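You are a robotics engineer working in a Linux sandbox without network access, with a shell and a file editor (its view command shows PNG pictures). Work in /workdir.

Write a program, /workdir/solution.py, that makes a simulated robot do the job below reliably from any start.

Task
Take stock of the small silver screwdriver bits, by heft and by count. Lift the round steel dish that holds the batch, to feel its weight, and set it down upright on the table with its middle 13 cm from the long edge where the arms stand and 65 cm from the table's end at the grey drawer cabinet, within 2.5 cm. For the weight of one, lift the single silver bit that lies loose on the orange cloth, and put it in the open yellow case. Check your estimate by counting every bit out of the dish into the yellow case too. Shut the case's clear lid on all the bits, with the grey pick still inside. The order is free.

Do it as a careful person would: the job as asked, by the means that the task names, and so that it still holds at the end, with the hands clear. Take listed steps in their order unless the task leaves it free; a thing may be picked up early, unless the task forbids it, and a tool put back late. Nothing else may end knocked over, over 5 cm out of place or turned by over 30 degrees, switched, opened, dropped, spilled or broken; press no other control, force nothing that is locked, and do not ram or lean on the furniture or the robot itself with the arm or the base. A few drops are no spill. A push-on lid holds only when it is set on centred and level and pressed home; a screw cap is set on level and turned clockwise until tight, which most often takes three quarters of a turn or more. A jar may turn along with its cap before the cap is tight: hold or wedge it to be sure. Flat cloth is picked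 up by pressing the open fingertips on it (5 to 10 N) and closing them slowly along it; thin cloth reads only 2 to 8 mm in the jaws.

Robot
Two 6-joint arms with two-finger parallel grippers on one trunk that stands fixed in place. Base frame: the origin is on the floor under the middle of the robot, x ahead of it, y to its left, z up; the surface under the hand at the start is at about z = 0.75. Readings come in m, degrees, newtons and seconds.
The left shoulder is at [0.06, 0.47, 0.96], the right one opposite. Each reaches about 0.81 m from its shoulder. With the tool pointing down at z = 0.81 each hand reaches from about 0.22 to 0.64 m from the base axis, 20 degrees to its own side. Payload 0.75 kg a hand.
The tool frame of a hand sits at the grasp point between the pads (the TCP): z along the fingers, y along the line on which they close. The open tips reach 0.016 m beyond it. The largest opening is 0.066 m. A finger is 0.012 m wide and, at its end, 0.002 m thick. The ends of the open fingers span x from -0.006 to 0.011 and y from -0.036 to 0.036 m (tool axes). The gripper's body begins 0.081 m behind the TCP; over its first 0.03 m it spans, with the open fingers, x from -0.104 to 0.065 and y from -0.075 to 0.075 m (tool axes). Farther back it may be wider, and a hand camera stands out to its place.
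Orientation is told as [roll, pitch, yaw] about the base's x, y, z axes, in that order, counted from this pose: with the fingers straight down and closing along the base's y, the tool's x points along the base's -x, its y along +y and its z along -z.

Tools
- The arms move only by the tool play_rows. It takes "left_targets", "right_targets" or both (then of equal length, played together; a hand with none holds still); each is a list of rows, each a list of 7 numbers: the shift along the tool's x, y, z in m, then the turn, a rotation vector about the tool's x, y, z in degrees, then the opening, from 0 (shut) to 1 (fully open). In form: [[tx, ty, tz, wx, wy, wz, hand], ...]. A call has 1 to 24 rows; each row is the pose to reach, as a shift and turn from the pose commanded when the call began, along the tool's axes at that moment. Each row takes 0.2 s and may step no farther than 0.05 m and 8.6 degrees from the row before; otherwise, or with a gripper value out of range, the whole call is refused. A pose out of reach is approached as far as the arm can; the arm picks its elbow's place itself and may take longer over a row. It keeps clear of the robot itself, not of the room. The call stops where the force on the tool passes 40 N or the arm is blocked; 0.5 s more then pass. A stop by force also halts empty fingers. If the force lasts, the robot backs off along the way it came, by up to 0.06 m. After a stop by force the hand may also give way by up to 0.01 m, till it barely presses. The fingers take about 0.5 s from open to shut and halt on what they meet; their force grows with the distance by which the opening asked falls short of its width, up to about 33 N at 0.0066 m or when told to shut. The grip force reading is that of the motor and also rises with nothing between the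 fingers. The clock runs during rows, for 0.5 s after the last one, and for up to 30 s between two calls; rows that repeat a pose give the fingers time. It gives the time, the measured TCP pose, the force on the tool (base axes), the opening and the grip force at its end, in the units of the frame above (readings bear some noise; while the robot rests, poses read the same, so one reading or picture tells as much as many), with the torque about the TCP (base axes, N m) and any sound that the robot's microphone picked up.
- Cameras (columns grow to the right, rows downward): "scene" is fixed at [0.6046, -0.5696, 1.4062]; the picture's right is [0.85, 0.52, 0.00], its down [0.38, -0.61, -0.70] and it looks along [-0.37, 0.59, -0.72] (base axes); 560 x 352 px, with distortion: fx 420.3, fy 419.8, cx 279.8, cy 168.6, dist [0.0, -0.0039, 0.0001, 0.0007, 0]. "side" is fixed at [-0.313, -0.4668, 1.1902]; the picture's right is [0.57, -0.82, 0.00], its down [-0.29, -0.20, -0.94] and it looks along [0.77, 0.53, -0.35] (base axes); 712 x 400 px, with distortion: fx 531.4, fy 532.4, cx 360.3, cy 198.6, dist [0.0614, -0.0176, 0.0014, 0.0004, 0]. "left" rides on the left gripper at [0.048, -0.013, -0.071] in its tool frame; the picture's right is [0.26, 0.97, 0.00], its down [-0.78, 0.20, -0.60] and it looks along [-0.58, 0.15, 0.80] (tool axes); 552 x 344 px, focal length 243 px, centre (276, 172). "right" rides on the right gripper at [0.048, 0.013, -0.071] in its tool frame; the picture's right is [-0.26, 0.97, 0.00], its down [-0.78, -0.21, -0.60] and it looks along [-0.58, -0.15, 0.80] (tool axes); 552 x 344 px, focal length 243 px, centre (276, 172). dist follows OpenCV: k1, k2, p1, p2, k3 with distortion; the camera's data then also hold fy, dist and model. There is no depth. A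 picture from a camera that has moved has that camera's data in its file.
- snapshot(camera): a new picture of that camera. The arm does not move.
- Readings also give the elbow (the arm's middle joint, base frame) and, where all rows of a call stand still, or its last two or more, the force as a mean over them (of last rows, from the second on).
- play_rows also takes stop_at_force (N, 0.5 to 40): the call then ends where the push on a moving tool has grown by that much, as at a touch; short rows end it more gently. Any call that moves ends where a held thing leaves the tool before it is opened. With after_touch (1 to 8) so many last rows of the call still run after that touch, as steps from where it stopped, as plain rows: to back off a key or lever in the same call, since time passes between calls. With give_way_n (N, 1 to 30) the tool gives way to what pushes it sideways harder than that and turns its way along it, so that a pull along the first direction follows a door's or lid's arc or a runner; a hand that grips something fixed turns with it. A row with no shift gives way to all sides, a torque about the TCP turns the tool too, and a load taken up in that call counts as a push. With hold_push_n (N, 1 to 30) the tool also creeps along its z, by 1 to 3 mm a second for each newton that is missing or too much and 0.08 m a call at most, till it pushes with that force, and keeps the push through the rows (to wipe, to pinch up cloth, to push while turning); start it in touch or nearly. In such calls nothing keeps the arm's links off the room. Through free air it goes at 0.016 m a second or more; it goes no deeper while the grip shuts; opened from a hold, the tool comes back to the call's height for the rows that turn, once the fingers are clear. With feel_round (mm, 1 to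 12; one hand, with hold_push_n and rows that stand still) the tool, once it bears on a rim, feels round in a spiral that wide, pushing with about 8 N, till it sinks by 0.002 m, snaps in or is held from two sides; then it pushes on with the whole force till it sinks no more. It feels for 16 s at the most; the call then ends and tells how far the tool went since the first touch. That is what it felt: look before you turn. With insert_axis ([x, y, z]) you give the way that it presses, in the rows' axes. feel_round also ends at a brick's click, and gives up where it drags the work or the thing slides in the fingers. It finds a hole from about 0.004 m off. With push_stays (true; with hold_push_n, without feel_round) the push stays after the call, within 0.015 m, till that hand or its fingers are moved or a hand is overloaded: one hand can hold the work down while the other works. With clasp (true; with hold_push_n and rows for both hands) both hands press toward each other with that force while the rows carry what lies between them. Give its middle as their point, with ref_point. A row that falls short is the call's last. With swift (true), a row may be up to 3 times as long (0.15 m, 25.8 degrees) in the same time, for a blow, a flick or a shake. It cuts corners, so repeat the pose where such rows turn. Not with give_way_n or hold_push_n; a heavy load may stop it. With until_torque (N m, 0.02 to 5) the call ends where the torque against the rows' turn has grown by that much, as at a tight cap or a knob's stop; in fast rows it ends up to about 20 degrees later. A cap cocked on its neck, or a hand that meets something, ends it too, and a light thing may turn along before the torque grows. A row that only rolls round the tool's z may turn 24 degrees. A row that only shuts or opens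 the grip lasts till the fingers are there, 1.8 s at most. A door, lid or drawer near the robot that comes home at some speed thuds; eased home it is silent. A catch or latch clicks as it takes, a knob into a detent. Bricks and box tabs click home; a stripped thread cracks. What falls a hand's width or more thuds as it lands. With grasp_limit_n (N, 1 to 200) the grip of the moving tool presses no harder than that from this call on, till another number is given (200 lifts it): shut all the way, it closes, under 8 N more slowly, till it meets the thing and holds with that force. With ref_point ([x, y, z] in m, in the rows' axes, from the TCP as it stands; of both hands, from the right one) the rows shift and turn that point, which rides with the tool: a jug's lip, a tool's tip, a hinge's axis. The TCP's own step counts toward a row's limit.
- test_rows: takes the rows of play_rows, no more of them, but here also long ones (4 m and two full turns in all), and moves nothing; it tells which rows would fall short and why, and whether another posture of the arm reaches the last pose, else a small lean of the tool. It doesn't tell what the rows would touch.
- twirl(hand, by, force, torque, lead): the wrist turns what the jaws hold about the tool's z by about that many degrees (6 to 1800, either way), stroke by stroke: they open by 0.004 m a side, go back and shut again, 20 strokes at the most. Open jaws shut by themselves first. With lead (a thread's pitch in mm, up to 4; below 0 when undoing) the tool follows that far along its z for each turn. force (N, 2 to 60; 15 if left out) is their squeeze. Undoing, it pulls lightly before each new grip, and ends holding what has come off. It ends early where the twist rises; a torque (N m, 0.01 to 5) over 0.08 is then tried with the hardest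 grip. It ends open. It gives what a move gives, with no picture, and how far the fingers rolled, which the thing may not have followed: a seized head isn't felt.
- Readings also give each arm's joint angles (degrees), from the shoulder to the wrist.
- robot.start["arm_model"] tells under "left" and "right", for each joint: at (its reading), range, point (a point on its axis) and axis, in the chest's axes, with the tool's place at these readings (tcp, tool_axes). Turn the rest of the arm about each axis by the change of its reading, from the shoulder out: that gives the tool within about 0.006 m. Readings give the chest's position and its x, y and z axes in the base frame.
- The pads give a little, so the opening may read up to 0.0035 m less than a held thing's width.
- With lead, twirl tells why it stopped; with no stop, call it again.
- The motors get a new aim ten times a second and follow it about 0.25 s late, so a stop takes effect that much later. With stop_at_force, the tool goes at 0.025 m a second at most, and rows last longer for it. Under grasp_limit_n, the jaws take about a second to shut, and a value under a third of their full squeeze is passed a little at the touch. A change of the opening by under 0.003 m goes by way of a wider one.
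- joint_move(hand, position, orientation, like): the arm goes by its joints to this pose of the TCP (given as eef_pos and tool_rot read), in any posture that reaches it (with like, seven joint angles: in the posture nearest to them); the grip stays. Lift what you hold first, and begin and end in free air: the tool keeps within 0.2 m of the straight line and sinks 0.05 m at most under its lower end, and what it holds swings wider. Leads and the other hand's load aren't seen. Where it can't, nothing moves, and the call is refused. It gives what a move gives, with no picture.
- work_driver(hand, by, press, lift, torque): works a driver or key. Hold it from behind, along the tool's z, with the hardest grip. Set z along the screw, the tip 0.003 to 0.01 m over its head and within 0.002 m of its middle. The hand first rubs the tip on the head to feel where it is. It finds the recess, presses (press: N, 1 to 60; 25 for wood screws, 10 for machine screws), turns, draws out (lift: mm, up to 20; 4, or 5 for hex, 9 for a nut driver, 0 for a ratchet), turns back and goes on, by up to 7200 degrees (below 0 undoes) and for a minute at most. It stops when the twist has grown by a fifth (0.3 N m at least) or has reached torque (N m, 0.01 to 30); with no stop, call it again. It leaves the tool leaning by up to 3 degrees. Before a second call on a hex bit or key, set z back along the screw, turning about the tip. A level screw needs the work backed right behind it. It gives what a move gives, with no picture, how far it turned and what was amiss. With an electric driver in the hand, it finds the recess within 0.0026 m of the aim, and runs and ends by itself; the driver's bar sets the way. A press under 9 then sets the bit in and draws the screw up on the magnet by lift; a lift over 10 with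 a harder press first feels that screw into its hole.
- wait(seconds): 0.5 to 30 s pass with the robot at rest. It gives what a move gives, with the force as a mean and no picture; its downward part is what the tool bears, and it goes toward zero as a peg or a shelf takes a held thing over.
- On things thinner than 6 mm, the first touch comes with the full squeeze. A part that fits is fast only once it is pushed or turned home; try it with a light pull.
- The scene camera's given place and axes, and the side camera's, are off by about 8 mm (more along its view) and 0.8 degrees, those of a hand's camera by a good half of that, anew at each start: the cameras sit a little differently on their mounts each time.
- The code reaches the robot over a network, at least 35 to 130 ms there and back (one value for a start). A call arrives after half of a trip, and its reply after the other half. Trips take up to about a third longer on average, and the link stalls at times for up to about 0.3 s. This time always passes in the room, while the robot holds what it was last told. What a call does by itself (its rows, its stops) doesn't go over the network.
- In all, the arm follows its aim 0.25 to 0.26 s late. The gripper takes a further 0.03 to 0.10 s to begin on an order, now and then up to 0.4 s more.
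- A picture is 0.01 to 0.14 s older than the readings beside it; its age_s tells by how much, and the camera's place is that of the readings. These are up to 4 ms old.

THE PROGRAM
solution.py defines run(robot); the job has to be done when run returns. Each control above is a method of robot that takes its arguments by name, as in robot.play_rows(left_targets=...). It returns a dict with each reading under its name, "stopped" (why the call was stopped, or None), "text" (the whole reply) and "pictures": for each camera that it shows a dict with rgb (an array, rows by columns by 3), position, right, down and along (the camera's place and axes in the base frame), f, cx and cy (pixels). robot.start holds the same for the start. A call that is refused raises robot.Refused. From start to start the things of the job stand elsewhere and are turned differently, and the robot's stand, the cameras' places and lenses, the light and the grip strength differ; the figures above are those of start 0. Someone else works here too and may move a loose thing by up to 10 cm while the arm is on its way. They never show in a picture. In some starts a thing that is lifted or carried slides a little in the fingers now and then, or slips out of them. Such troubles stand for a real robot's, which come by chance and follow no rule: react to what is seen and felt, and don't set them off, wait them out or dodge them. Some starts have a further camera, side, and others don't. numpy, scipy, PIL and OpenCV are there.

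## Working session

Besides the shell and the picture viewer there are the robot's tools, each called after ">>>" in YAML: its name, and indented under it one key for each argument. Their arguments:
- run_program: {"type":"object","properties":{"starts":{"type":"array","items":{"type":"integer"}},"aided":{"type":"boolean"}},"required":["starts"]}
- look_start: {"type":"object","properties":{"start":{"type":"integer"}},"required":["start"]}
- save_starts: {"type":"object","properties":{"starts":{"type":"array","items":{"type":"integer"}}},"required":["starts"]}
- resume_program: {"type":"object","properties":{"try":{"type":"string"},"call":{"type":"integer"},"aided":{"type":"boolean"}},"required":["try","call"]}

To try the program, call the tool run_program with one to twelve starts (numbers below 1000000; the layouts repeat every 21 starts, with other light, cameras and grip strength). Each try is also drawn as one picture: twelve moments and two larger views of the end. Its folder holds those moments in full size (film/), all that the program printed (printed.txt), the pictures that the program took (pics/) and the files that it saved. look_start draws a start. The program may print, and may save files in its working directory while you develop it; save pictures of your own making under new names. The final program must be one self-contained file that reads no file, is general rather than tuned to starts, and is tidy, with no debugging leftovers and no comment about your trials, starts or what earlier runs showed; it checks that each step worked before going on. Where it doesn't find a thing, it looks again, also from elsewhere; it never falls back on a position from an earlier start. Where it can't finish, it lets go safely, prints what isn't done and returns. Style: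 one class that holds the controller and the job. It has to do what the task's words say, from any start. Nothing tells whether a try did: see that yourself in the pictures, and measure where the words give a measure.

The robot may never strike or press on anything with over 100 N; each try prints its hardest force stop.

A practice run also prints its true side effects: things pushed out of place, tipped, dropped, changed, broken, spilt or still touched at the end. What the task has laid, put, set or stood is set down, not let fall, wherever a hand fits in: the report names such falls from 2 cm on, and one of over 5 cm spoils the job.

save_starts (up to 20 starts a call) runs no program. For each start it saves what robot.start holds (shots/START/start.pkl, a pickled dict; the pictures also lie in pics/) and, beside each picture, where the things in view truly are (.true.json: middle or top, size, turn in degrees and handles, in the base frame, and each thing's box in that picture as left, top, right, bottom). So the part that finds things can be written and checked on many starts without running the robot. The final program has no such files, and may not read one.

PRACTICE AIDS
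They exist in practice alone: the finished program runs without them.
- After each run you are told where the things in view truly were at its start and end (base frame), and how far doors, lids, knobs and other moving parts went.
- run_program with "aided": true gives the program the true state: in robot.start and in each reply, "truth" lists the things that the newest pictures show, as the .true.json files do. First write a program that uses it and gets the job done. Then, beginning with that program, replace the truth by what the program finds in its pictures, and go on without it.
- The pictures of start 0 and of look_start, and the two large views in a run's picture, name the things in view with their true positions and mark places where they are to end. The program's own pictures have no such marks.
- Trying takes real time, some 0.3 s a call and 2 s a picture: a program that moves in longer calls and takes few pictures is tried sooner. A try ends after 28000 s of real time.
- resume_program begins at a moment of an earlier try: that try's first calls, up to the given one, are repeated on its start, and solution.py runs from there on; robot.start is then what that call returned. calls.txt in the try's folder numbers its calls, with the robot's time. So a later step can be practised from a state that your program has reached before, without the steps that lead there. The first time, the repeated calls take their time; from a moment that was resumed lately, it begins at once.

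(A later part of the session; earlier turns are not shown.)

View /workdir/view/seq32.png

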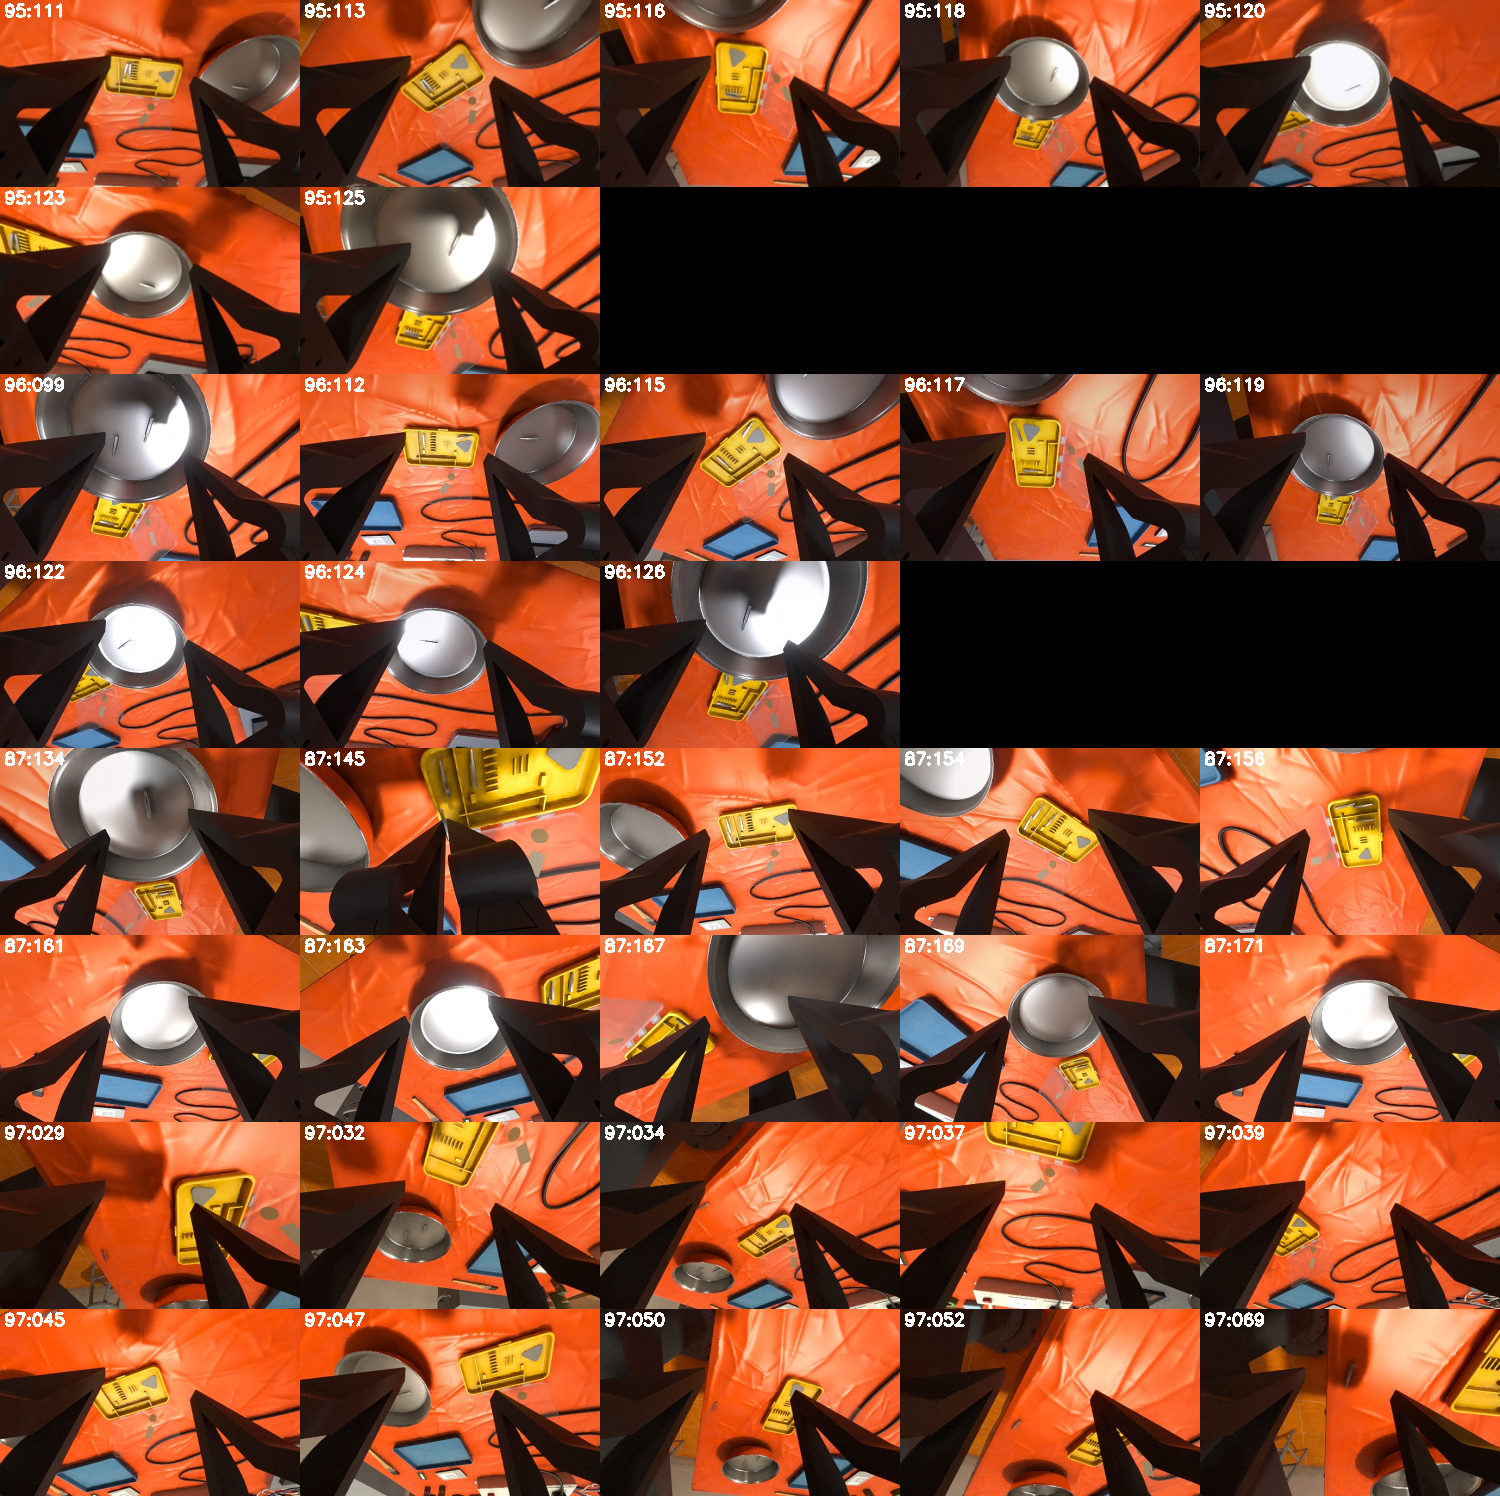

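>>> run_program:
  starts: [100,101,102,103,104,105,106,107,108,109,110,111]

```text
start 100: the program ran to its end; ended at 264 s after 164 calls; force stops 0; side effects: none; picture: runs/033_start100/film.png
truly, at the start (base frame, m): steel parts dish middle [0.33, -0.1, 0.771], turned -90.0 degrees; orange work table top [0.64, 0.522, 0.75], turned -90.0 degrees; driver bit middle [0.266, 0.12, 0.752], turned -90.0 degrees; yellow bit case middle [0.349, 0.09, 0.756], turned -90.0 degrees; driver bit middle [0.346, -0.085, 0.766], turned -90.0 degrees; driver bit middle [0.316, -0.115, 0.766], turned -90.0 degrees; bit case lid middle [0.415, 0.09, 0.786], turned to 125.3 degrees (shut 0.0, open 180.0); plastic opening pick middle [0.343, 0.131, 0.755], turned -90.0 degrees; blue parts tray middle [0.57, -0.12, 0.759], turned -87.0 degrees; dusting brush middle [0.594, -0.319, 0.754], turned -6.0 degrees; hair dryer cord middle [0.576, 0.258, 0.756]
truly, at the end (base frame, m): steel parts dish middle [0.323, 0.249, 0.771], turned -89.0 degrees; driver bit middle [0.342, 0.068, 0.756], turned 9.0 degrees; yellow bit case middle [0.348, 0.093, 0.756], turned -90.0 degrees; driver bit middle [0.34, 0.045, 0.756], turned 0.0 degrees; driver bit middle [0.366, 0.041, 0.756], turned 0.0 degrees; bit case lid middle [0.349, 0.093, 0.766], turned to 0.1 degrees (shut 0.0, open 180.0); plastic opening pick middle [0.342, 0.134, 0.755], turned -90.0 degrees; hair dryer cord middle [0.576, 0.258, 0.756]; dusting brush middle [0.594, -0.319, 0.754], turned -6.0 degrees
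truly, parts that move: bit case lid turns from 0 (shut) to 180 (open) degrees: 125.3 at the start, 0.1 to 125.6 on the way, 0.1 at the end; dryer heat switch slides from 0 (shut) to 9 (open) mm: -0 at the start, -0 to -0 on the way, -0 at the end; dryer power switch slides from 0 (shut) to 9 (open) mm: -0 at the start, -0 to -0 on the way, -0 at the end; socket box switch turns from -12 (shut) to 12 (open) degrees: 12 at the start, 12 to 12 on the way, 12 at the end
One bit weighs 0.0 N; the joints tell no finer than about 1 N.
The dish with its batch weighs about 3.3 N.
By count the batch is 2 bits; 3 bits in all are seen in the case.

start 101: the program ran to its end; ended at 287 s after 171 calls; force stops 0; side effects: none; picture: runs/033_start101/film.png
truly, at the start (base frame, m): steel parts dish middle [0.33, -0.15, 0.771], turned -90.0 degrees; driver bit middle [0.266, 0.07, 0.752], turned -90.0 degrees; yellow bit case middle [0.349, 0.04, 0.756], turned -90.0 degrees; driver bit middle [0.346, -0.135, 0.766], turned -90.0 degrees; driver bit middle [0.316, -0.165, 0.766], turned -90.0 degrees; bit case lid middle [0.415, 0.04, 0.786], turned to 125.3 degrees (shut 0.0, open 180.0); plastic opening pick middle [0.343, 0.081, 0.755], turned -90.0 degrees; hair dryer cord middle [0.576, 0.208, 0.756]; blue parts tray middle [0.57, -0.17, 0.759], turned -87.0 degrees; dusting brush middle [0.594, -0.369, 0.754], turned -6.0 degrees; spare hard drive middle [0.73, -0.17, 0.753], turned -82.0 degrees
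truly, at the end (base frame, m): steel parts dish middle [0.323, 0.202, 0.771], turned -89.0 degrees; driver bit middle [0.34, 0.016, 0.756], turned 2.0 degrees; yellow bit case middle [0.345, 0.041, 0.756], turned -88.0 degrees; driver bit middle [0.362, -0.012, 0.756], turned 1.0 degrees; driver bit middle [0.335, -0.007, 0.756], turned 1.0 degrees; bit case lid middle [0.346, 0.041, 0.766], turned to 0.0 degrees (shut 0.0, open 180.0); dryer heat switch middle [0.549, 0.587, 0.798], slid to -0.0 (shut 0.0, open 0.009); dusting brush middle [0.594, -0.369, 0.754], turned -6.0 degrees; plastic opening pick middle [0.338, 0.084, 0.755], turned -88.0 degrees; hair dryer cord middle [0.576, 0.208, 0.756]; hair dryer middle [0.595, 0.631, 0.792], turned -99.0 degrees
truly, parts that move: bit case lid turns from 0 (shut) to 180 (open) degrees: 125.3 at the start, 0 to 126.1 on the way, 0 at the end; dryer heat switch slides from 0 (shut) to 9 (open) mm: -0 at the start, -0 to -0 on the way, -0 at the end; dryer power switch slides from 0 (shut) to 9 (open) mm: -0 at the start, -0 to -0 on the way, -0 at the end; socket box switch turns from -12 (shut) to 12 (open) degrees: 12 at the start, 12 to 12 on the way, 12 at the end
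One bit weighs 0.0 N; the joints tell no finer than about 1 N.
The dish with its batch weighs about 3.1 N.
By count the batch is 2 bits; 3 bits in all are seen in the case.

start 102: the program ran to its end; ended at 304 s after 183 calls; force stops 0; side effects: none; picture: runs/033_start102/film.png
truly, at the start (base frame, m): steel parts dish middle [0.38, -0.25, 0.771], turned -90.0 degrees; driver bit middle [0.316, -0.03, 0.752], turned -90.0 degrees; yellow bit case middle [0.399, -0.06, 0.756], turned -90.0 degrees; driver bit middle [0.396, -0.235, 0.766], turned -90.0 degrees; driver bit middle [0.366, -0.265, 0.766], turned -90.0 degrees; bit case lid middle [0.465, -0.06, 0.786], turned to 125.3 degrees (shut 0.0, open 180.0); plastic opening pick middle [0.393, -0.019, 0.755], turned -90.0 degrees; blue parts tray middle [0.62, -0.27, 0.759], turned -87.0 degrees; dusting brush middle [0.644, -0.469, 0.754], turned -6.0 degrees; hair dryer cord middle [0.626, 0.108, 0.756]
truly, at the end (base frame, m): steel parts dish middle [0.374, 0.105, 0.771], turned -98.0 degrees; driver bit middle [0.38, -0.088, 0.756], turned 179.0 degrees; yellow bit case middle [0.394, -0.059, 0.756], turned -91.0 degrees; driver bit middle [0.379, -0.112, 0.756], turned 179.0 degrees; driver bit middle [0.407, -0.113, 0.756], turned 179.0 degrees; bit case lid middle [0.395, -0.059, 0.766], turned to 0.0 degrees (shut 0.0, open 180.0); dryer heat switch middle [0.599, 0.487, 0.798], slid to -0.0 (shut 0.0, open 0.009); blue parts tray middle [0.62, -0.27, 0.759], turned -87.0 degrees; dusting brush middle [0.644, -0.469, 0.754], turned -6.0 degrees
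truly, parts that move: bit case lid turns from 0 (shut) to 180 (open) degrees: 125.3 at the start, 0 to 125.7 on the way, 0 at the end; dryer heat switch slides from 0 (shut) to 9 (open) mm: -0 at the start, -0 to -0 on the way, -0 at the end; socket box switch turns from -12 (shut) to 12 (open) degrees: 12 at the start, 12 to 12 on the way, 12 at the end; dryer power switch slides from 0 (shut) to 9 (open) mm: -0 at the start, -0 to -0 on the way, -0 at the end
One bit weighs 0.0 N; the joints tell no finer than about 1 N.
The dish with its batch weighs about 2.8 N.
By count the batch is 2 bits; 3 bits in all are seen in the case.

start 103: the program ran to its end; ended at 307 s after 176 calls; force stops 0; side effects: none; picture: runs/033_start103/film.png
truly, at the start (base frame, m): steel parts dish middle [0.38, -0.15, 0.771], turned -90.0 degrees; driver bit middle [0.316, 0.07, 0.752], turned -90.0 degrees; yellow bit case middle [0.399, 0.04, 0.756], turned -90.0 degrees; driver bit middle [0.396, -0.135, 0.766], turned -90.0 degrees; driver bit middle [0.366, -0.165, 0.766], turned -90.0 degrees; bit case lid middle [0.465, 0.04, 0.786], turned to 125.3 degrees (shut 0.0, open 180.0); plastic opening pick middle [0.393, 0.081, 0.755], turned -90.0 degrees; hair dryer cord middle [0.626, 0.208, 0.756]; blue parts tray middle [0.62, -0.17, 0.759], turned -87.0 degrees
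truly, at the end (base frame, m): steel parts dish middle [0.374, 0.202, 0.771], turned -82.0 degrees; driver bit middle [0.388, 0.017, 0.756], turned 1.0 degrees; yellow bit case middle [0.395, 0.044, 0.756], turned -89.0 degrees; driver bit middle [0.386, -0.004, 0.756], turned 1.0 degrees; driver bit middle [0.415, -0.009, 0.756], turned -1.0 degrees; bit case lid middle [0.396, 0.044, 0.766], turned to 0.1 degrees (shut 0.0, open 180.0); plastic opening pick middle [0.389, 0.084, 0.755], turned -89.0 degrees; dusting brush middle [0.644, -0.37, 0.754], turned -6.0 degrees
truly, parts that move: bit case lid turns from 0 (shut) to 180 (open) degrees: 125.3 at the start, 0.1 to 125.6 on the way, 0.1 at the end; dryer power switch slides from 0 (shut) to 9 (open) mm: -0 at the start, -0 to -0 on the way, -0 at the end; dryer heat switch slides from 0 (shut) to 9 (open) mm: -0 at the start, -0 to -0 on the way, -0 at the end; socket box switch turns from -12 (shut) to 12 (open) degrees: 12 at the start, 12 to 12 on the way, 12 at the end
One bit weighs 0.2 N; the joints tell no finer than about 1 N.
The dish with its batch weighs about -0.3 N.
By count the batch is 2 bits; 3 bits in all are seen in the case.

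start 104: the program ran to its end; ended at 278 s after 172 calls; force stops 0; side effects: none; picture: runs/033_start104/film.png
truly, at the start (base frame, m): steel parts dish middle [0.33, -0.1, 0.771], turned -90.0 degrees; driver bit middle [0.266, 0.12, 0.752], turned -90.0 degrees; yellow bit case middle [0.349, 0.09, 0.756], turned -90.0 degrees; driver bit middle [0.346, -0.085, 0.766], turned -90.0 degrees; driver bit middle [0.316, -0.115, 0.766], turned -90.0 degrees; bit case lid middle [0.415, 0.09, 0.786], turned to 125.3 degrees (shut 0.0, open 180.0); plastic opening pick middle [0.343, 0.131, 0.755], turned -90.0 degrees; hair dryer cord middle [0.576, 0.258, 0.756]; blue parts tray middle [0.57, -0.12, 0.759], turned -87.0 degrees; slim disc drive middle [0.731, 0.443, 0.777], turned -94.0 degrees
truly, at the end (base frame, m): steel parts dish middle [0.324, 0.252, 0.771], turned -88.0 degrees; driver bit middle [0.336, 0.067, 0.756], turned 0.0 degrees; yellow bit case middle [0.347, 0.094, 0.756], turned -90.0 degrees; driver bit middle [0.337, 0.045, 0.756], turned 0.0 degrees; driver bit middle [0.366, 0.041, 0.756], turned 0.0 degrees; bit case lid middle [0.348, 0.094, 0.766], turned to 0.0 degrees (shut 0.0, open 180.0); plastic opening pick middle [0.341, 0.135, 0.755], turned -90.0 degrees; dusting brush middle [0.594, -0.319, 0.754], turned -6.0 degrees; hair dryer cord middle [0.576, 0.258, 0.756]
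truly, parts that move: bit case lid turns from 0 (shut) to 180 (open) degrees: 125.3 at the start, 0 to 125.8 on the way, 0 at the end; dryer heat switch slides from 0 (shut) to 9 (open) mm: -0 at the start, -0 to -0 on the way, -0 at the end; socket box switch turns from -12 (shut) to 12 (open) degrees: 12 at the start, 12 to 12 on the way, 12 at the end
One bit weighs 0.0 N; the joints tell no finer than about 1 N.
The dish with its batch weighs about 3.6 N.
By count the batch is 2 bits; 3 bits in all are seen in the case.

start 105: the program ran to its end; ended at 296 s after 179 calls; force stops 0; side effects: none; picture: runs/033_start105/film.png
truly, at the start (base frame, m): steel parts dish middle [0.38, -0.25, 0.771], turned -90.0 degrees; driver bit middle [0.316, -0.03, 0.752], turned -90.0 degrees; yellow bit case middle [0.399, -0.06, 0.756], turned -90.0 degrees; driver bit middle [0.396, -0.235, 0.766], turned -90.0 degrees; driver bit middle [0.366, -0.265, 0.766], turned -90.0 degrees; bit case lid middle [0.465, -0.06, 0.786], turned to 125.3 degrees (shut 0.0, open 180.0); plastic opening pick middle [0.393, -0.019, 0.755], turned -90.0 degrees; hair dryer cord middle [0.626, 0.108, 0.756]; blue parts tray middle [0.62, -0.27, 0.759], turned -87.0 degrees
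truly, at the end (base frame, m): steel parts dish middle [0.372, 0.104, 0.771], turned -99.0 degrees; orange work table top [0.69, 0.372, 0.75], turned -90.0 degrees; driver bit middle [0.378, -0.092, 0.756], turned 178.0 degrees; yellow bit case middle [0.393, -0.063, 0.756], turned -93.0 degrees; driver bit middle [0.379, -0.114, 0.756], turned 178.0 degrees; driver bit middle [0.404, -0.118, 0.756], turned -172.0 degrees; bit case lid middle [0.394, -0.063, 0.766], turned to 0.0 degrees (shut 0.0, open 180.0); dryer heat switch middle [0.599, 0.487, 0.798], slid to -0.0 (shut 0.0, open 0.009); blue parts tray middle [0.62, -0.27, 0.759], turned -87.0 degrees; dusting brush middle [0.644, -0.47, 0.754], turned -6.0 degrees
truly, parts that move: bit case lid turns from 0 (shut) to 180 (open) degrees: 125.3 at the start, 0 to 125.5 on the way, 0 at the end; dryer heat switch slides from 0 (shut) to 9 (open) mm: -0 at the start, -0 to -0 on the way, -0 at the end
One bit weighs 0.0 N; the joints tell no finer than about 1 N.
The dish with its batch weighs about 2.8 N.
By count the batch is 2 bits; 3 bits in all are seen in the case.

start 106: the program ran to its end; ended at 261 s after 154 calls; force stops 0; side effects: none; picture: runs/033_start106/film.png
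truly, at the start (base frame, m): steel parts dish middle [0.38, -0.15, 0.771], turned -90.0 degrees; orange work table top [0.69, 0.472, 0.75], turned -90.0 degrees; driver bit middle [0.316, 0.07, 0.752], turned -90.0 degrees; yellow bit case middle [0.399, 0.04, 0.756], turned -90.0 degrees; driver bit middle [0.396, -0.135, 0.766], turned -90.0 degrees; driver bit middle [0.366, -0.165, 0.766], turned -90.0 degrees; bit case lid middle [0.465, 0.04, 0.786], turned to 125.3 degrees (shut 0.0, open 180.0); plastic opening pick middle [0.393, 0.081, 0.755], turned -90.0 degrees; blue parts tray middle [0.62, -0.17, 0.759], turned -87.0 degrees; dusting brush middle [0.644, -0.37, 0.754], turned -6.0 degrees; hair dryer cord middle [0.626, 0.208, 0.756]
truly, at the end (base frame, m): steel parts dish middle [0.374, 0.202, 0.771], turned -86.0 degrees; driver bit middle [0.383, 0.012, 0.756], turned 2.0 degrees; yellow bit case middle [0.392, 0.038, 0.756], turned -88.0 degrees; driver bit middle [0.382, -0.009, 0.756], turned 9.0 degrees; driver bit middle [0.407, -0.01, 0.756], turned 8.0 degrees; bit case lid middle [0.393, 0.038, 0.766], turned to 0.1 degrees (shut 0.0, open 180.0); plastic opening pick middle [0.385, 0.079, 0.755], turned -89.0 degrees; dusting brush middle [0.644, -0.37, 0.754], turned -6.0 degrees
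truly, parts that move: bit case lid turns from 0 (shut) to 180 (open) degrees: 125.3 at the start, 0.1 to 126 on the way, 0.1 at the end; socket box switch turns from -12 (shut) to 12 (open) degrees: 12 at the start, 12 to 12 on the way, 12 at the end
One bit weighs 0.0 N; the joints tell no finer than about 1 N.
The dish with its batch weighs about 4.2 N.
By count the batch is 2 bits; 3 bits in all are seen in the case.

start 107: the program ran to its end; ended at 272 s after 160 calls; force stops 0; side effects: none; picture: runs/033_start107/film.png
truly, at the start (base frame, m): steel parts dish middle [0.33, -0.15, 0.771], turned -90.0 degrees; driver bit middle [0.266, 0.07, 0.752], turned -90.0 degrees; yellow bit case middle [0.349, 0.04, 0.756], turned -90.0 degrees; driver bit middle [0.346, -0.135, 0.766], turned -90.0 degrees; driver bit middle [0.316, -0.165, 0.766], turned -90.0 degrees; bit case lid middle [0.415, 0.04, 0.786], turned to 125.3 degrees (shut 0.0, open 180.0); plastic opening pick middle [0.343, 0.081, 0.755], turned -90.0 degrees; hair dryer cord middle [0.576, 0.208, 0.756]; blue parts tray middle [0.57, -0.17, 0.759], turned -87.0 degrees; dusting brush middle [0.594, -0.369, 0.754], turned -6.0 degrees; spare hard drive middle [0.73, -0.17, 0.753], turned -82.0 degrees; spare memory module middle [0.73, -0.29, 0.752], turned -102.0 degrees
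truly, at the end (base frame, m): steel parts dish middle [0.325, 0.2, 0.771], turned -87.0 degrees; driver bit middle [0.342, 0.013, 0.756], turned 5.0 degrees; yellow bit case middle [0.347, 0.04, 0.756], turned -89.0 degrees; driver bit middle [0.368, -0.014, 0.756], turned 1.0 degrees; driver bit middle [0.337, -0.01, 0.756], turned 1.0 degrees; bit case lid middle [0.348, 0.04, 0.766], turned to 0.1 degrees (shut 0.0, open 180.0); dusting brush middle [0.594, -0.369, 0.754], turned -6.0 degrees; plastic opening pick middle [0.34, 0.083, 0.755], turned -89.0 degrees; hair dryer cord middle [0.576, 0.208, 0.756]; hair dryer middle [0.595, 0.631, 0.792], turned -99.0 degrees
truly, parts that move: bit case lid turns from 0 (shut) to 180 (open) degrees: 125.3 at the start, 0.1 to 125.9 on the way, 0.1 at the end; dryer heat switch slides from 0 (shut) to 9 (open) mm: -0 at the start, -0 to -0 on the way, -0 at the end; dryer power switch slides from 0 (shut) to 9 (open) mm: -0 at the start, -0 to -0 on the way, -0 at the end; socket box switch turns from -12 (shut) to 12 (open) degrees: 12 at the start, 12 to 12 on the way, 12 at the end
One bit weighs 0.0 N; the joints tell no finer than about 1 N.
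The dish with its batch weighs about 3.8 N.
By count the batch is 2 bits; 3 bits in all are seen in the case.

start 108: the program ran to its end; ended at 317 s after 184 calls; force stops 0; side effects: none; picture: runs/033_start108/film.png
truly, at the start (base frame, m): steel parts dish middle [0.38, -0.25, 0.771], turned -90.0 degrees; driver bit middle [0.316, -0.03, 0.752], turned -90.0 degrees; yellow bit case middle [0.399, -0.06, 0.756], turned -90.0 degrees; driver bit middle [0.396, -0.235, 0.766], turned -90.0 degrees; driver bit middle [0.366, -0.265, 0.766], turned -90.0 degrees; bit case lid middle [0.465, -0.06, 0.786], turned to 125.3 degrees (shut 0.0, open 180.0); plastic opening pick middle [0.393, -0.019, 0.755], turned -90.0 degrees; blue parts tray middle [0.62, -0.27, 0.759], turned -87.0 degrees; dusting brush middle [0.644, -0.47, 0.754], turned -6.0 degrees; hair dryer cord middle [0.626, 0.108, 0.756]; spare hard drive middle [0.78, -0.27, 0.753], turned -82.0 degrees; spare memory module middle [0.78, -0.39, 0.752], turned -102.0 degrees
truly, at the end (base frame, m): steel parts dish middle [0.376, 0.102, 0.771], turned -100.0 degrees; driver bit middle [0.383, -0.09, 0.756], turned 175.0 degrees; yellow bit case middle [0.394, -0.062, 0.756], turned -92.0 degrees; driver bit middle [0.41, -0.116, 0.756], turned 178.0 degrees; driver bit middle [0.379, -0.113, 0.756], turned 177.0 degrees; bit case lid middle [0.395, -0.062, 0.766], turned to 0.0 degrees (shut 0.0, open 180.0); dryer heat switch middle [0.599, 0.487, 0.798], slid to -0.0 (shut 0.0, open 0.009); dusting brush middle [0.644, -0.47, 0.754], turned -6.0 degrees; blue parts tray middle [0.62, -0.27, 0.759], turned -87.0 degrees
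truly, parts that move: bit case lid turns from 0 (shut) to 180 (open) degrees: 125.3 at the start, 0 to 125.9 on the way, 0 at the end; dryer heat switch slides from 0 (shut) to 9 (open) mm: -0 at the start, -0 to -0 on the way, -0 at the end; socket box switch turns from -12 (shut) to 12 (open) degrees: 12 at the start, 12 to 12 on the way, 12 at the end
One bit weighs 0.0 N; the joints tell no finer than about 1 N.
The dish with its batch weighs about 2.0 N.
By count the batch is 2 bits; 3 bits in all are seen in the case.

start 109: the program ran to its end; ended at 255 s after 154 calls; force stops 0; side effects: none; picture: runs/033_start109/film.png
truly, at the start (base frame, m): steel parts dish middle [0.38, -0.1, 0.771], turned -90.0 degrees; orange work table top [0.69, 0.522, 0.75], turned -90.0 degrees; driver bit middle [0.316, 0.12, 0.752], turned -90.0 degrees; yellow bit case middle [0.399, 0.09, 0.756], turned -90.0 degrees; driver bit middle [0.396, -0.085, 0.766], turned -90.0 degrees; driver bit middle [0.366, -0.115, 0.766], turned -90.0 degrees; bit case lid middle [0.465, 0.09, 0.786], turned to 125.3 degrees (shut 0.0, open 180.0); hair dryer cord middle [0.626, 0.258, 0.756]; blue parts tray middle [0.62, -0.12, 0.759], turned -87.0 degrees; plastic opening pick middle [0.393, 0.131, 0.755], turned -90.0 degrees; dusting brush middle [0.644, -0.32, 0.754], turned -6.0 degrees; dryer power switch middle [0.626, 0.633, 0.808], slid to -0.0 (shut 0.0, open 0.009); slim disc drive middle [0.781, 0.443, 0.777], turned -94.0 degrees; spare hard drive middle [0.78, -0.12, 0.753], turned -82.0 degrees; hair dryer middle [0.645, 0.681, 0.792], turned -99.0 degrees; tweezers middle [0.797, 0.516, 0.774], turned -177.0 degrees
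truly, at the end (base frame, m): steel parts dish middle [0.373, 0.252, 0.771], turned -83.0 degrees; driver bit middle [0.389, 0.065, 0.756], turned 8.0 degrees; yellow bit case middle [0.396, 0.092, 0.756], turned -89.0 degrees; driver bit middle [0.385, 0.039, 0.756], turned 0.0 degrees; driver bit middle [0.415, 0.04, 0.756], turned 0.0 degrees; bit case lid middle [0.397, 0.092, 0.766], turned to 0.1 degrees (shut 0.0, open 180.0); plastic opening pick middle [0.389, 0.133, 0.755], turned -90.0 degrees; hair dryer cord middle [0.626, 0.258, 0.756]
truly, parts that move: bit case lid turns from 0 (shut) to 180 (open) degrees: 125.3 at the start, 0.1 to 125.8 on the way, 0.1 at the end; dryer power switch slides from 0 (shut) to 9 (open) mm: -0 at the start, -0 to -0 on the way, -0 at the end; dryer heat switch slides from 0 (shut) to 9 (open) mm: -0 at the start, -0 to -0 on the way, -0 at the end; socket box switch turns from -12 (shut) to 12 (open) degrees: 12 at the start, 12 to 12 on the way, 12 at the end
One bit weighs 0.0 N; the joints tell no finer than about 1 N.
The dish with its batch weighs about 3.6 N.
By count the batch is 2 bits; 3 bits in all are seen in the case.

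start 110: the program ran to its end; ended at 253 s after 158 calls; force stops 0; side effects: none; picture: runs/033_start110/film.png
truly, at the start (base frame, m): steel parts dish middle [0.33, -0.15, 0.771], turned -90.0 degrees; driver bit middle [0.266, 0.07, 0.752], turned -90.0 degrees; yellow bit case middle [0.349, 0.04, 0.756], turned -90.0 degrees; driver bit middle [0.346, -0.135, 0.766], turned -90.0 degrees; driver bit middle [0.316, -0.165, 0.766], turned -90.0 degrees; bit case lid middle [0.415, 0.04, 0.786], turned to 125.3 degrees (shut 0.0, open 180.0); plastic opening pick middle [0.343, 0.081, 0.755], turned -90.0 degrees; hair dryer cord middle [0.576, 0.208, 0.756]; blue parts tray middle [0.57, -0.17, 0.759], turned -87.0 degrees; slim disc drive middle [0.731, 0.393, 0.777], turned -94.0 degrees; dryer heat switch middle [0.549, 0.587, 0.798], slid to -0.0 (shut 0.0, open 0.009); dryer power switch middle [0.576, 0.583, 0.808], slid to -0.0 (shut 0.0, open 0.009); hair dryer plug middle [0.825, 0.165, 0.799], turned -90.0 degrees
truly, at the end (base frame, m): steel parts dish middle [0.327, 0.2, 0.771], turned -85.0 degrees; driver bit middle [0.334, 0.019, 0.756], turned 0.0 degrees; yellow bit case middle [0.345, 0.043, 0.756], turned -90.0 degrees; driver bit middle [0.364, -0.009, 0.756], turned 2.0 degrees; driver bit middle [0.335, -0.004, 0.756], turned 1.0 degrees; bit case lid middle [0.346, 0.043, 0.766], turned to 0.1 degrees (shut 0.0, open 180.0); dryer heat switch middle [0.549, 0.587, 0.798], slid to -0.0 (shut 0.0, open 0.009); dryer power switch middle [0.576, 0.583, 0.808], slid to -0.0 (shut 0.0, open 0.009); dusting brush middle [0.594, -0.369, 0.754], turned -6.0 degrees; plastic opening pick middle [0.34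, 0.086, 0.755], turned -90.0 degrees; hair dryer middle [0.595, 0.631, 0.792], turned -99.0 degrees; hair dryer cord middle [0.576, 0.208, 0.756]
truly, parts that move: bit case lid turns from 0 (shut) to 180 (open) degrees: 125.3 at the start, 0.1 to 126.1 on the way, 0.1 at the end; dryer heat switch slides from 0 (shut) to 9 (open) mm: -0 at the start, -0 to -0 on the way, -0 at the end; dryer power switch slides from 0 (shut) to 9 (open) mm: -0 at the start, -0 to -0 on the way, -0 at the end; socket box switch turns from -12 (shut) to 12 (open) degrees: 12 at the start, 12 to 12 on the way, 12 at the end
One bit weighs 0.0 N; the joints tell no finer than about 1 N.
The dish with its batch weighs about 2.3 N.
By count the batch is 2 bits; 3 bits in all are seen in the case.

start 111: the program ran to its end; ended at 293 s after 173 calls; force stops 0; side effects: none; picture: runs/033_start111/film.png
truly, at the start (base frame, m): steel parts dish middle [0.33, -0.15, 0.771], turned -90.0 degrees; orange work table top [0.64, 0.472, 0.75], turned -90.0 degrees; driver bit middle [0.266, 0.07, 0.752], turned -90.0 degrees; yellow bit case middle [0.349, 0.04, 0.756], turned -90.0 degrees; driver bit middle [0.346, -0.135, 0.766], turned -90.0 degrees; driver bit middle [0.316, -0.165, 0.766], turned -90.0 degrees; bit case lid middle [0.415, 0.04, 0.786], turned to 125.3 degrees (shut 0.0, open 180.0); plastic opening pick middle [0.343, 0.081, 0.755], turned -90.0 degrees; blue parts tray middle [0.57, -0.17, 0.759], turned -87.0 degrees; hair dryer cord middle [0.576, 0.208, 0.756]; dusting brush middle [0.594, -0.369, 0.754], turned -6.0 degrees
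truly, at the end (base frame, m): steel parts dish middle [0.327, 0.199, 0.771], turned -83.0 degrees; driver bit middle [0.335, 0.014, 0.756], turned 0.0 degrees; yellow bit case middle [0.347, 0.04, 0.756], turned -89.0 degrees; driver bit middle [0.366, -0.012, 0.756], turned 0.0 degrees; driver bit middle [0.339, -0.008, 0.756], turned 0.0 degrees; bit case lid middle [0.348, 0.04, 0.766], turned to 0.0 degrees (shut 0.0, open 180.0); dusting brush middle [0.594, -0.369, 0.754], turned -6.0 degrees; plastic opening pick middle [0.34, 0.083, 0.755], turned -89.0 degrees; hair dryer cord middle [0.576, 0.208, 0.756]; hair dryer middle [0.595, 0.631, 0.792], turned -99.0 degrees
truly, parts that move: bit case lid turns from 0 (shut) to 180 (open) degrees: 125.3 at the start, 0 to 125.5 on the way, 0 at the end; dryer power switch slides from 0 (shut) to 9 (open) mm: -0 at the start, -0 to -0 on the way, -0 at the end; dryer heat switch slides from 0 (shut) to 9 (open) mm: -0 at the start, -0 to -0 on the way, -0 at the end; socket box switch turns from -12 (shut) to 12 (open) degrees: 12 at the start, 12 to 12 on the way, 12 at the end
One bit weighs 0.0 N; the joints tell no finer than about 1 N.
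The dish with its batch weighs about 2.7 N.
By count the batch is 2 bits; 3 bits in all are seen in the case.
```

```bash
cd /workdir && cmp solution.py cache/final_v2.py && echo same && wc -l solution.py && ls && ls -d */ | head -50
```

```text
same
1357 solution.py
cache
cord2.pkl
dev
mk.sh
pics
runs
shots
solution.py
src
start0
view
cache/
dev/
pics/
runs/
shots/
src/
start0/
view/
```

```bash
cd /workdir && ls runs | tail -30; ls runs/*033* 2>/dev/null | head -60
```

```text
031_start0
031_start14
031_start19
031_start2
031_start4
031_start8
032_start87
032_start89
032_start90
032_start91
032_start92
032_start93
032_start94
032_start95
032_start96
032_start97
032_start98
032_start99
033_start100
033_start101
033_start102
033_start103
033_start104
033_start105
033_start106
033_start107
033_start108
033_start109
033_start110
033_start111
runs/033_start100:
calls.txt
film
film.png
pics
printed.txt
solution.py

runs/033_start101:
calls.txt
film
film.png
pics
printed.txt
solution.py

runs/033_start102:
calls.txt
film
film.png
pics
printed.txt
solution.py

runs/033_start103:
calls.txt
film
film.png
pics
printed.txt
solution.py

runs/033_start104:
calls.txt
film
film.png
pics
printed.txt
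solution.py

runs/033_start105:
calls.txt
film
film.png
pics
printed.txt
solution.py

runs/033_start106:
calls.txt
film
film.png
pics
printed.txt
solution.py

runs/033_start107:
calls.txt
film
film.png
```

View /workdir/runs/033_start102/film.png

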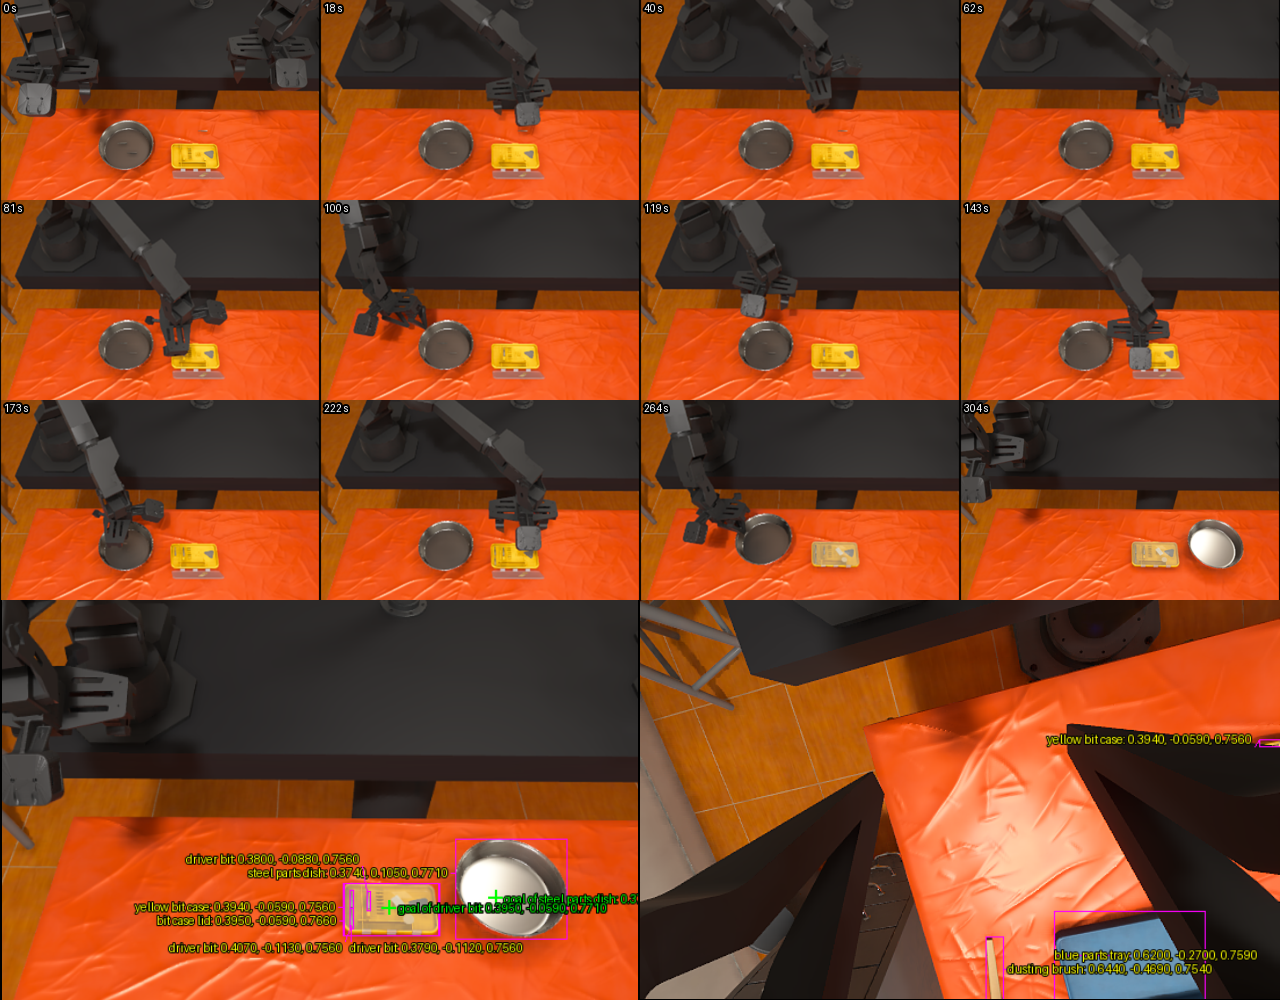

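```bash
cd /workdir && for s in 102 105 108; do echo "== $s"; cat runs/033_start$s/printed.txt; ls runs/033_start$s/film; ls runs/033_start$s/pics | tail -6; done; echo; for d in runs/032_* runs/033_*; do cmp -s $d/solution.py solution.py && echo -n "same " || echo -n "DIFF($d) "; done
```

```text
== 102
One bit weighs 0.0 N; the joints tell no finer than about 1 N.
The dish with its batch weighs about 2.8 N.
By count the batch is 2 bits; 3 bits in all are seen in the case.
00_0s.png
01_18s.png
02_40s.png
03_62s.png
04_81s.png
05_100s.png
06_119s.png
07_143s.png
08_173s.png
09_222s.png
10_264s.png
11_304s.png
208_right.json
208_right.png
210_right.json
210_right.png
213_right.json
213_right.png
== 105
One bit weighs 0.0 N; the joints tell no finer than about 1 N.
The dish with its batch weighs about 2.8 N.
By count the batch is 2 bits; 3 bits in all are seen in the case.
00_0s.png
01_18s.png
02_38s.png
03_63s.png
04_86s.png
05_103s.png
06_123s.png
07_145s.png
08_174s.png
09_218s.png
10_256s.png
11_296s.png
204_right.json
204_right.png
206_right.json
206_right.png
210_right.json
210_right.png
== 108
One bit weighs 0.0 N; the joints tell no finer than about 1 N.
The dish with its batch weighs about 2.0 N.
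By count the batch is 2 bits; 3 bits in all are seen in the case.
00_0s.png
01_18s.png
02_41s.png
03_66s.png
04_85s.png
05_105s.png
06_124s.png
07_149s.png
08_178s.png
09_221s.png
10_268s.png
11_317s.png
209_right.json
209_right.png
211_right.json
211_right.png
215_right.json
215_right.png

same same same same same same same same same same same same same same same same same same same same same same same same 
```

```bash
cd /workdir && python3 -c "
import cv2, numpy as np, glob
rows=[]
for s in (102,105,108):
    ims=[]
    fs=sorted(glob.glob(f'runs/033_start{s}/film/*.png'))
    for f in (fs[0],fs[-1]):
        im=cv2.imread(f); h,w=im.shape[:2]
        c=im[int(.62*h):int(.95*h), int(.48*w):int(.78*w)]
        c=cv2.resize(c,(560,380),interpolation=cv2.INTER_CUBIC)
        cv2.putText(c,f'{s} '+f.split('/')[-1],(5,20),0,.6,(255,255,255),2)
        ims.append(c)
    rows.append(np.hstack(ims))
cv2.imwrite('view/pick_end_check.png',np.vstack(rows))
"; grep -h "dish with" runs/032_*/printed.txt runs/033_*/printed.txt | awk '{print $(NF-1)}' | sort -n | tr '\n' ' '; echo; cat runs/032_*/printed.txt runs/033_*/printed.txt | sed 's/[-0-9.]\+ N/X N/g' | sort | uniq -c
```

```text
-0.3 0.2 1.9 2.0 2.3 2.6 2.7 2.7 2.8 2.8 2.9 3.1 3.2 3.2 3.3 3.4 3.4 3.6 3.6 3.7 3.7 3.8 4.2 4.5 
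     24 By count the batch is 2 bits; 3 bits in all are seen in the case.
     24 One bit weighs X N; the joints tell no finer than about X N.
     24 The dish with its batch weighs about X N.
```

View /workdir/view/pick_end_check.png

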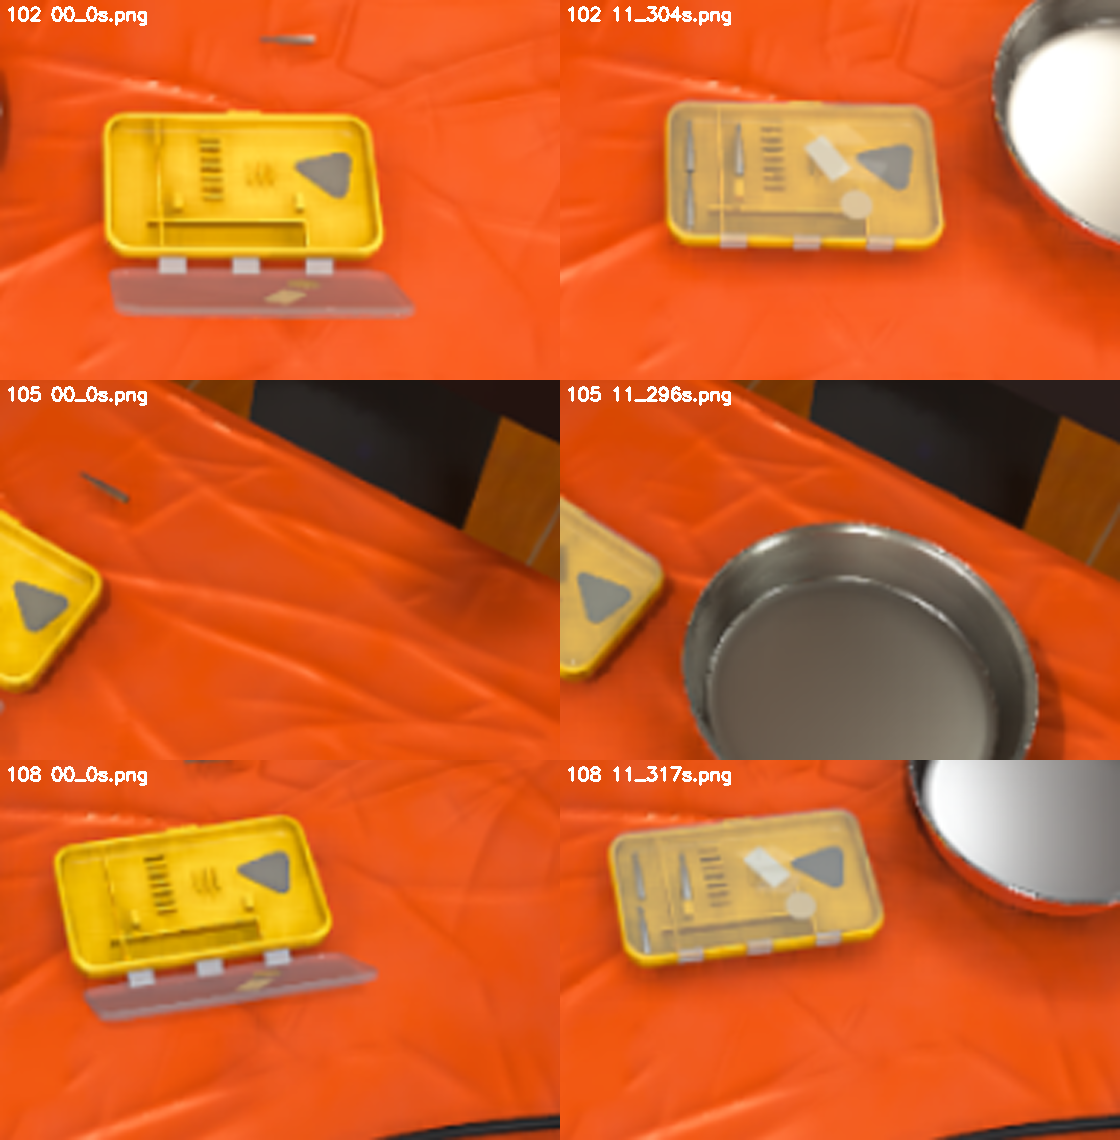

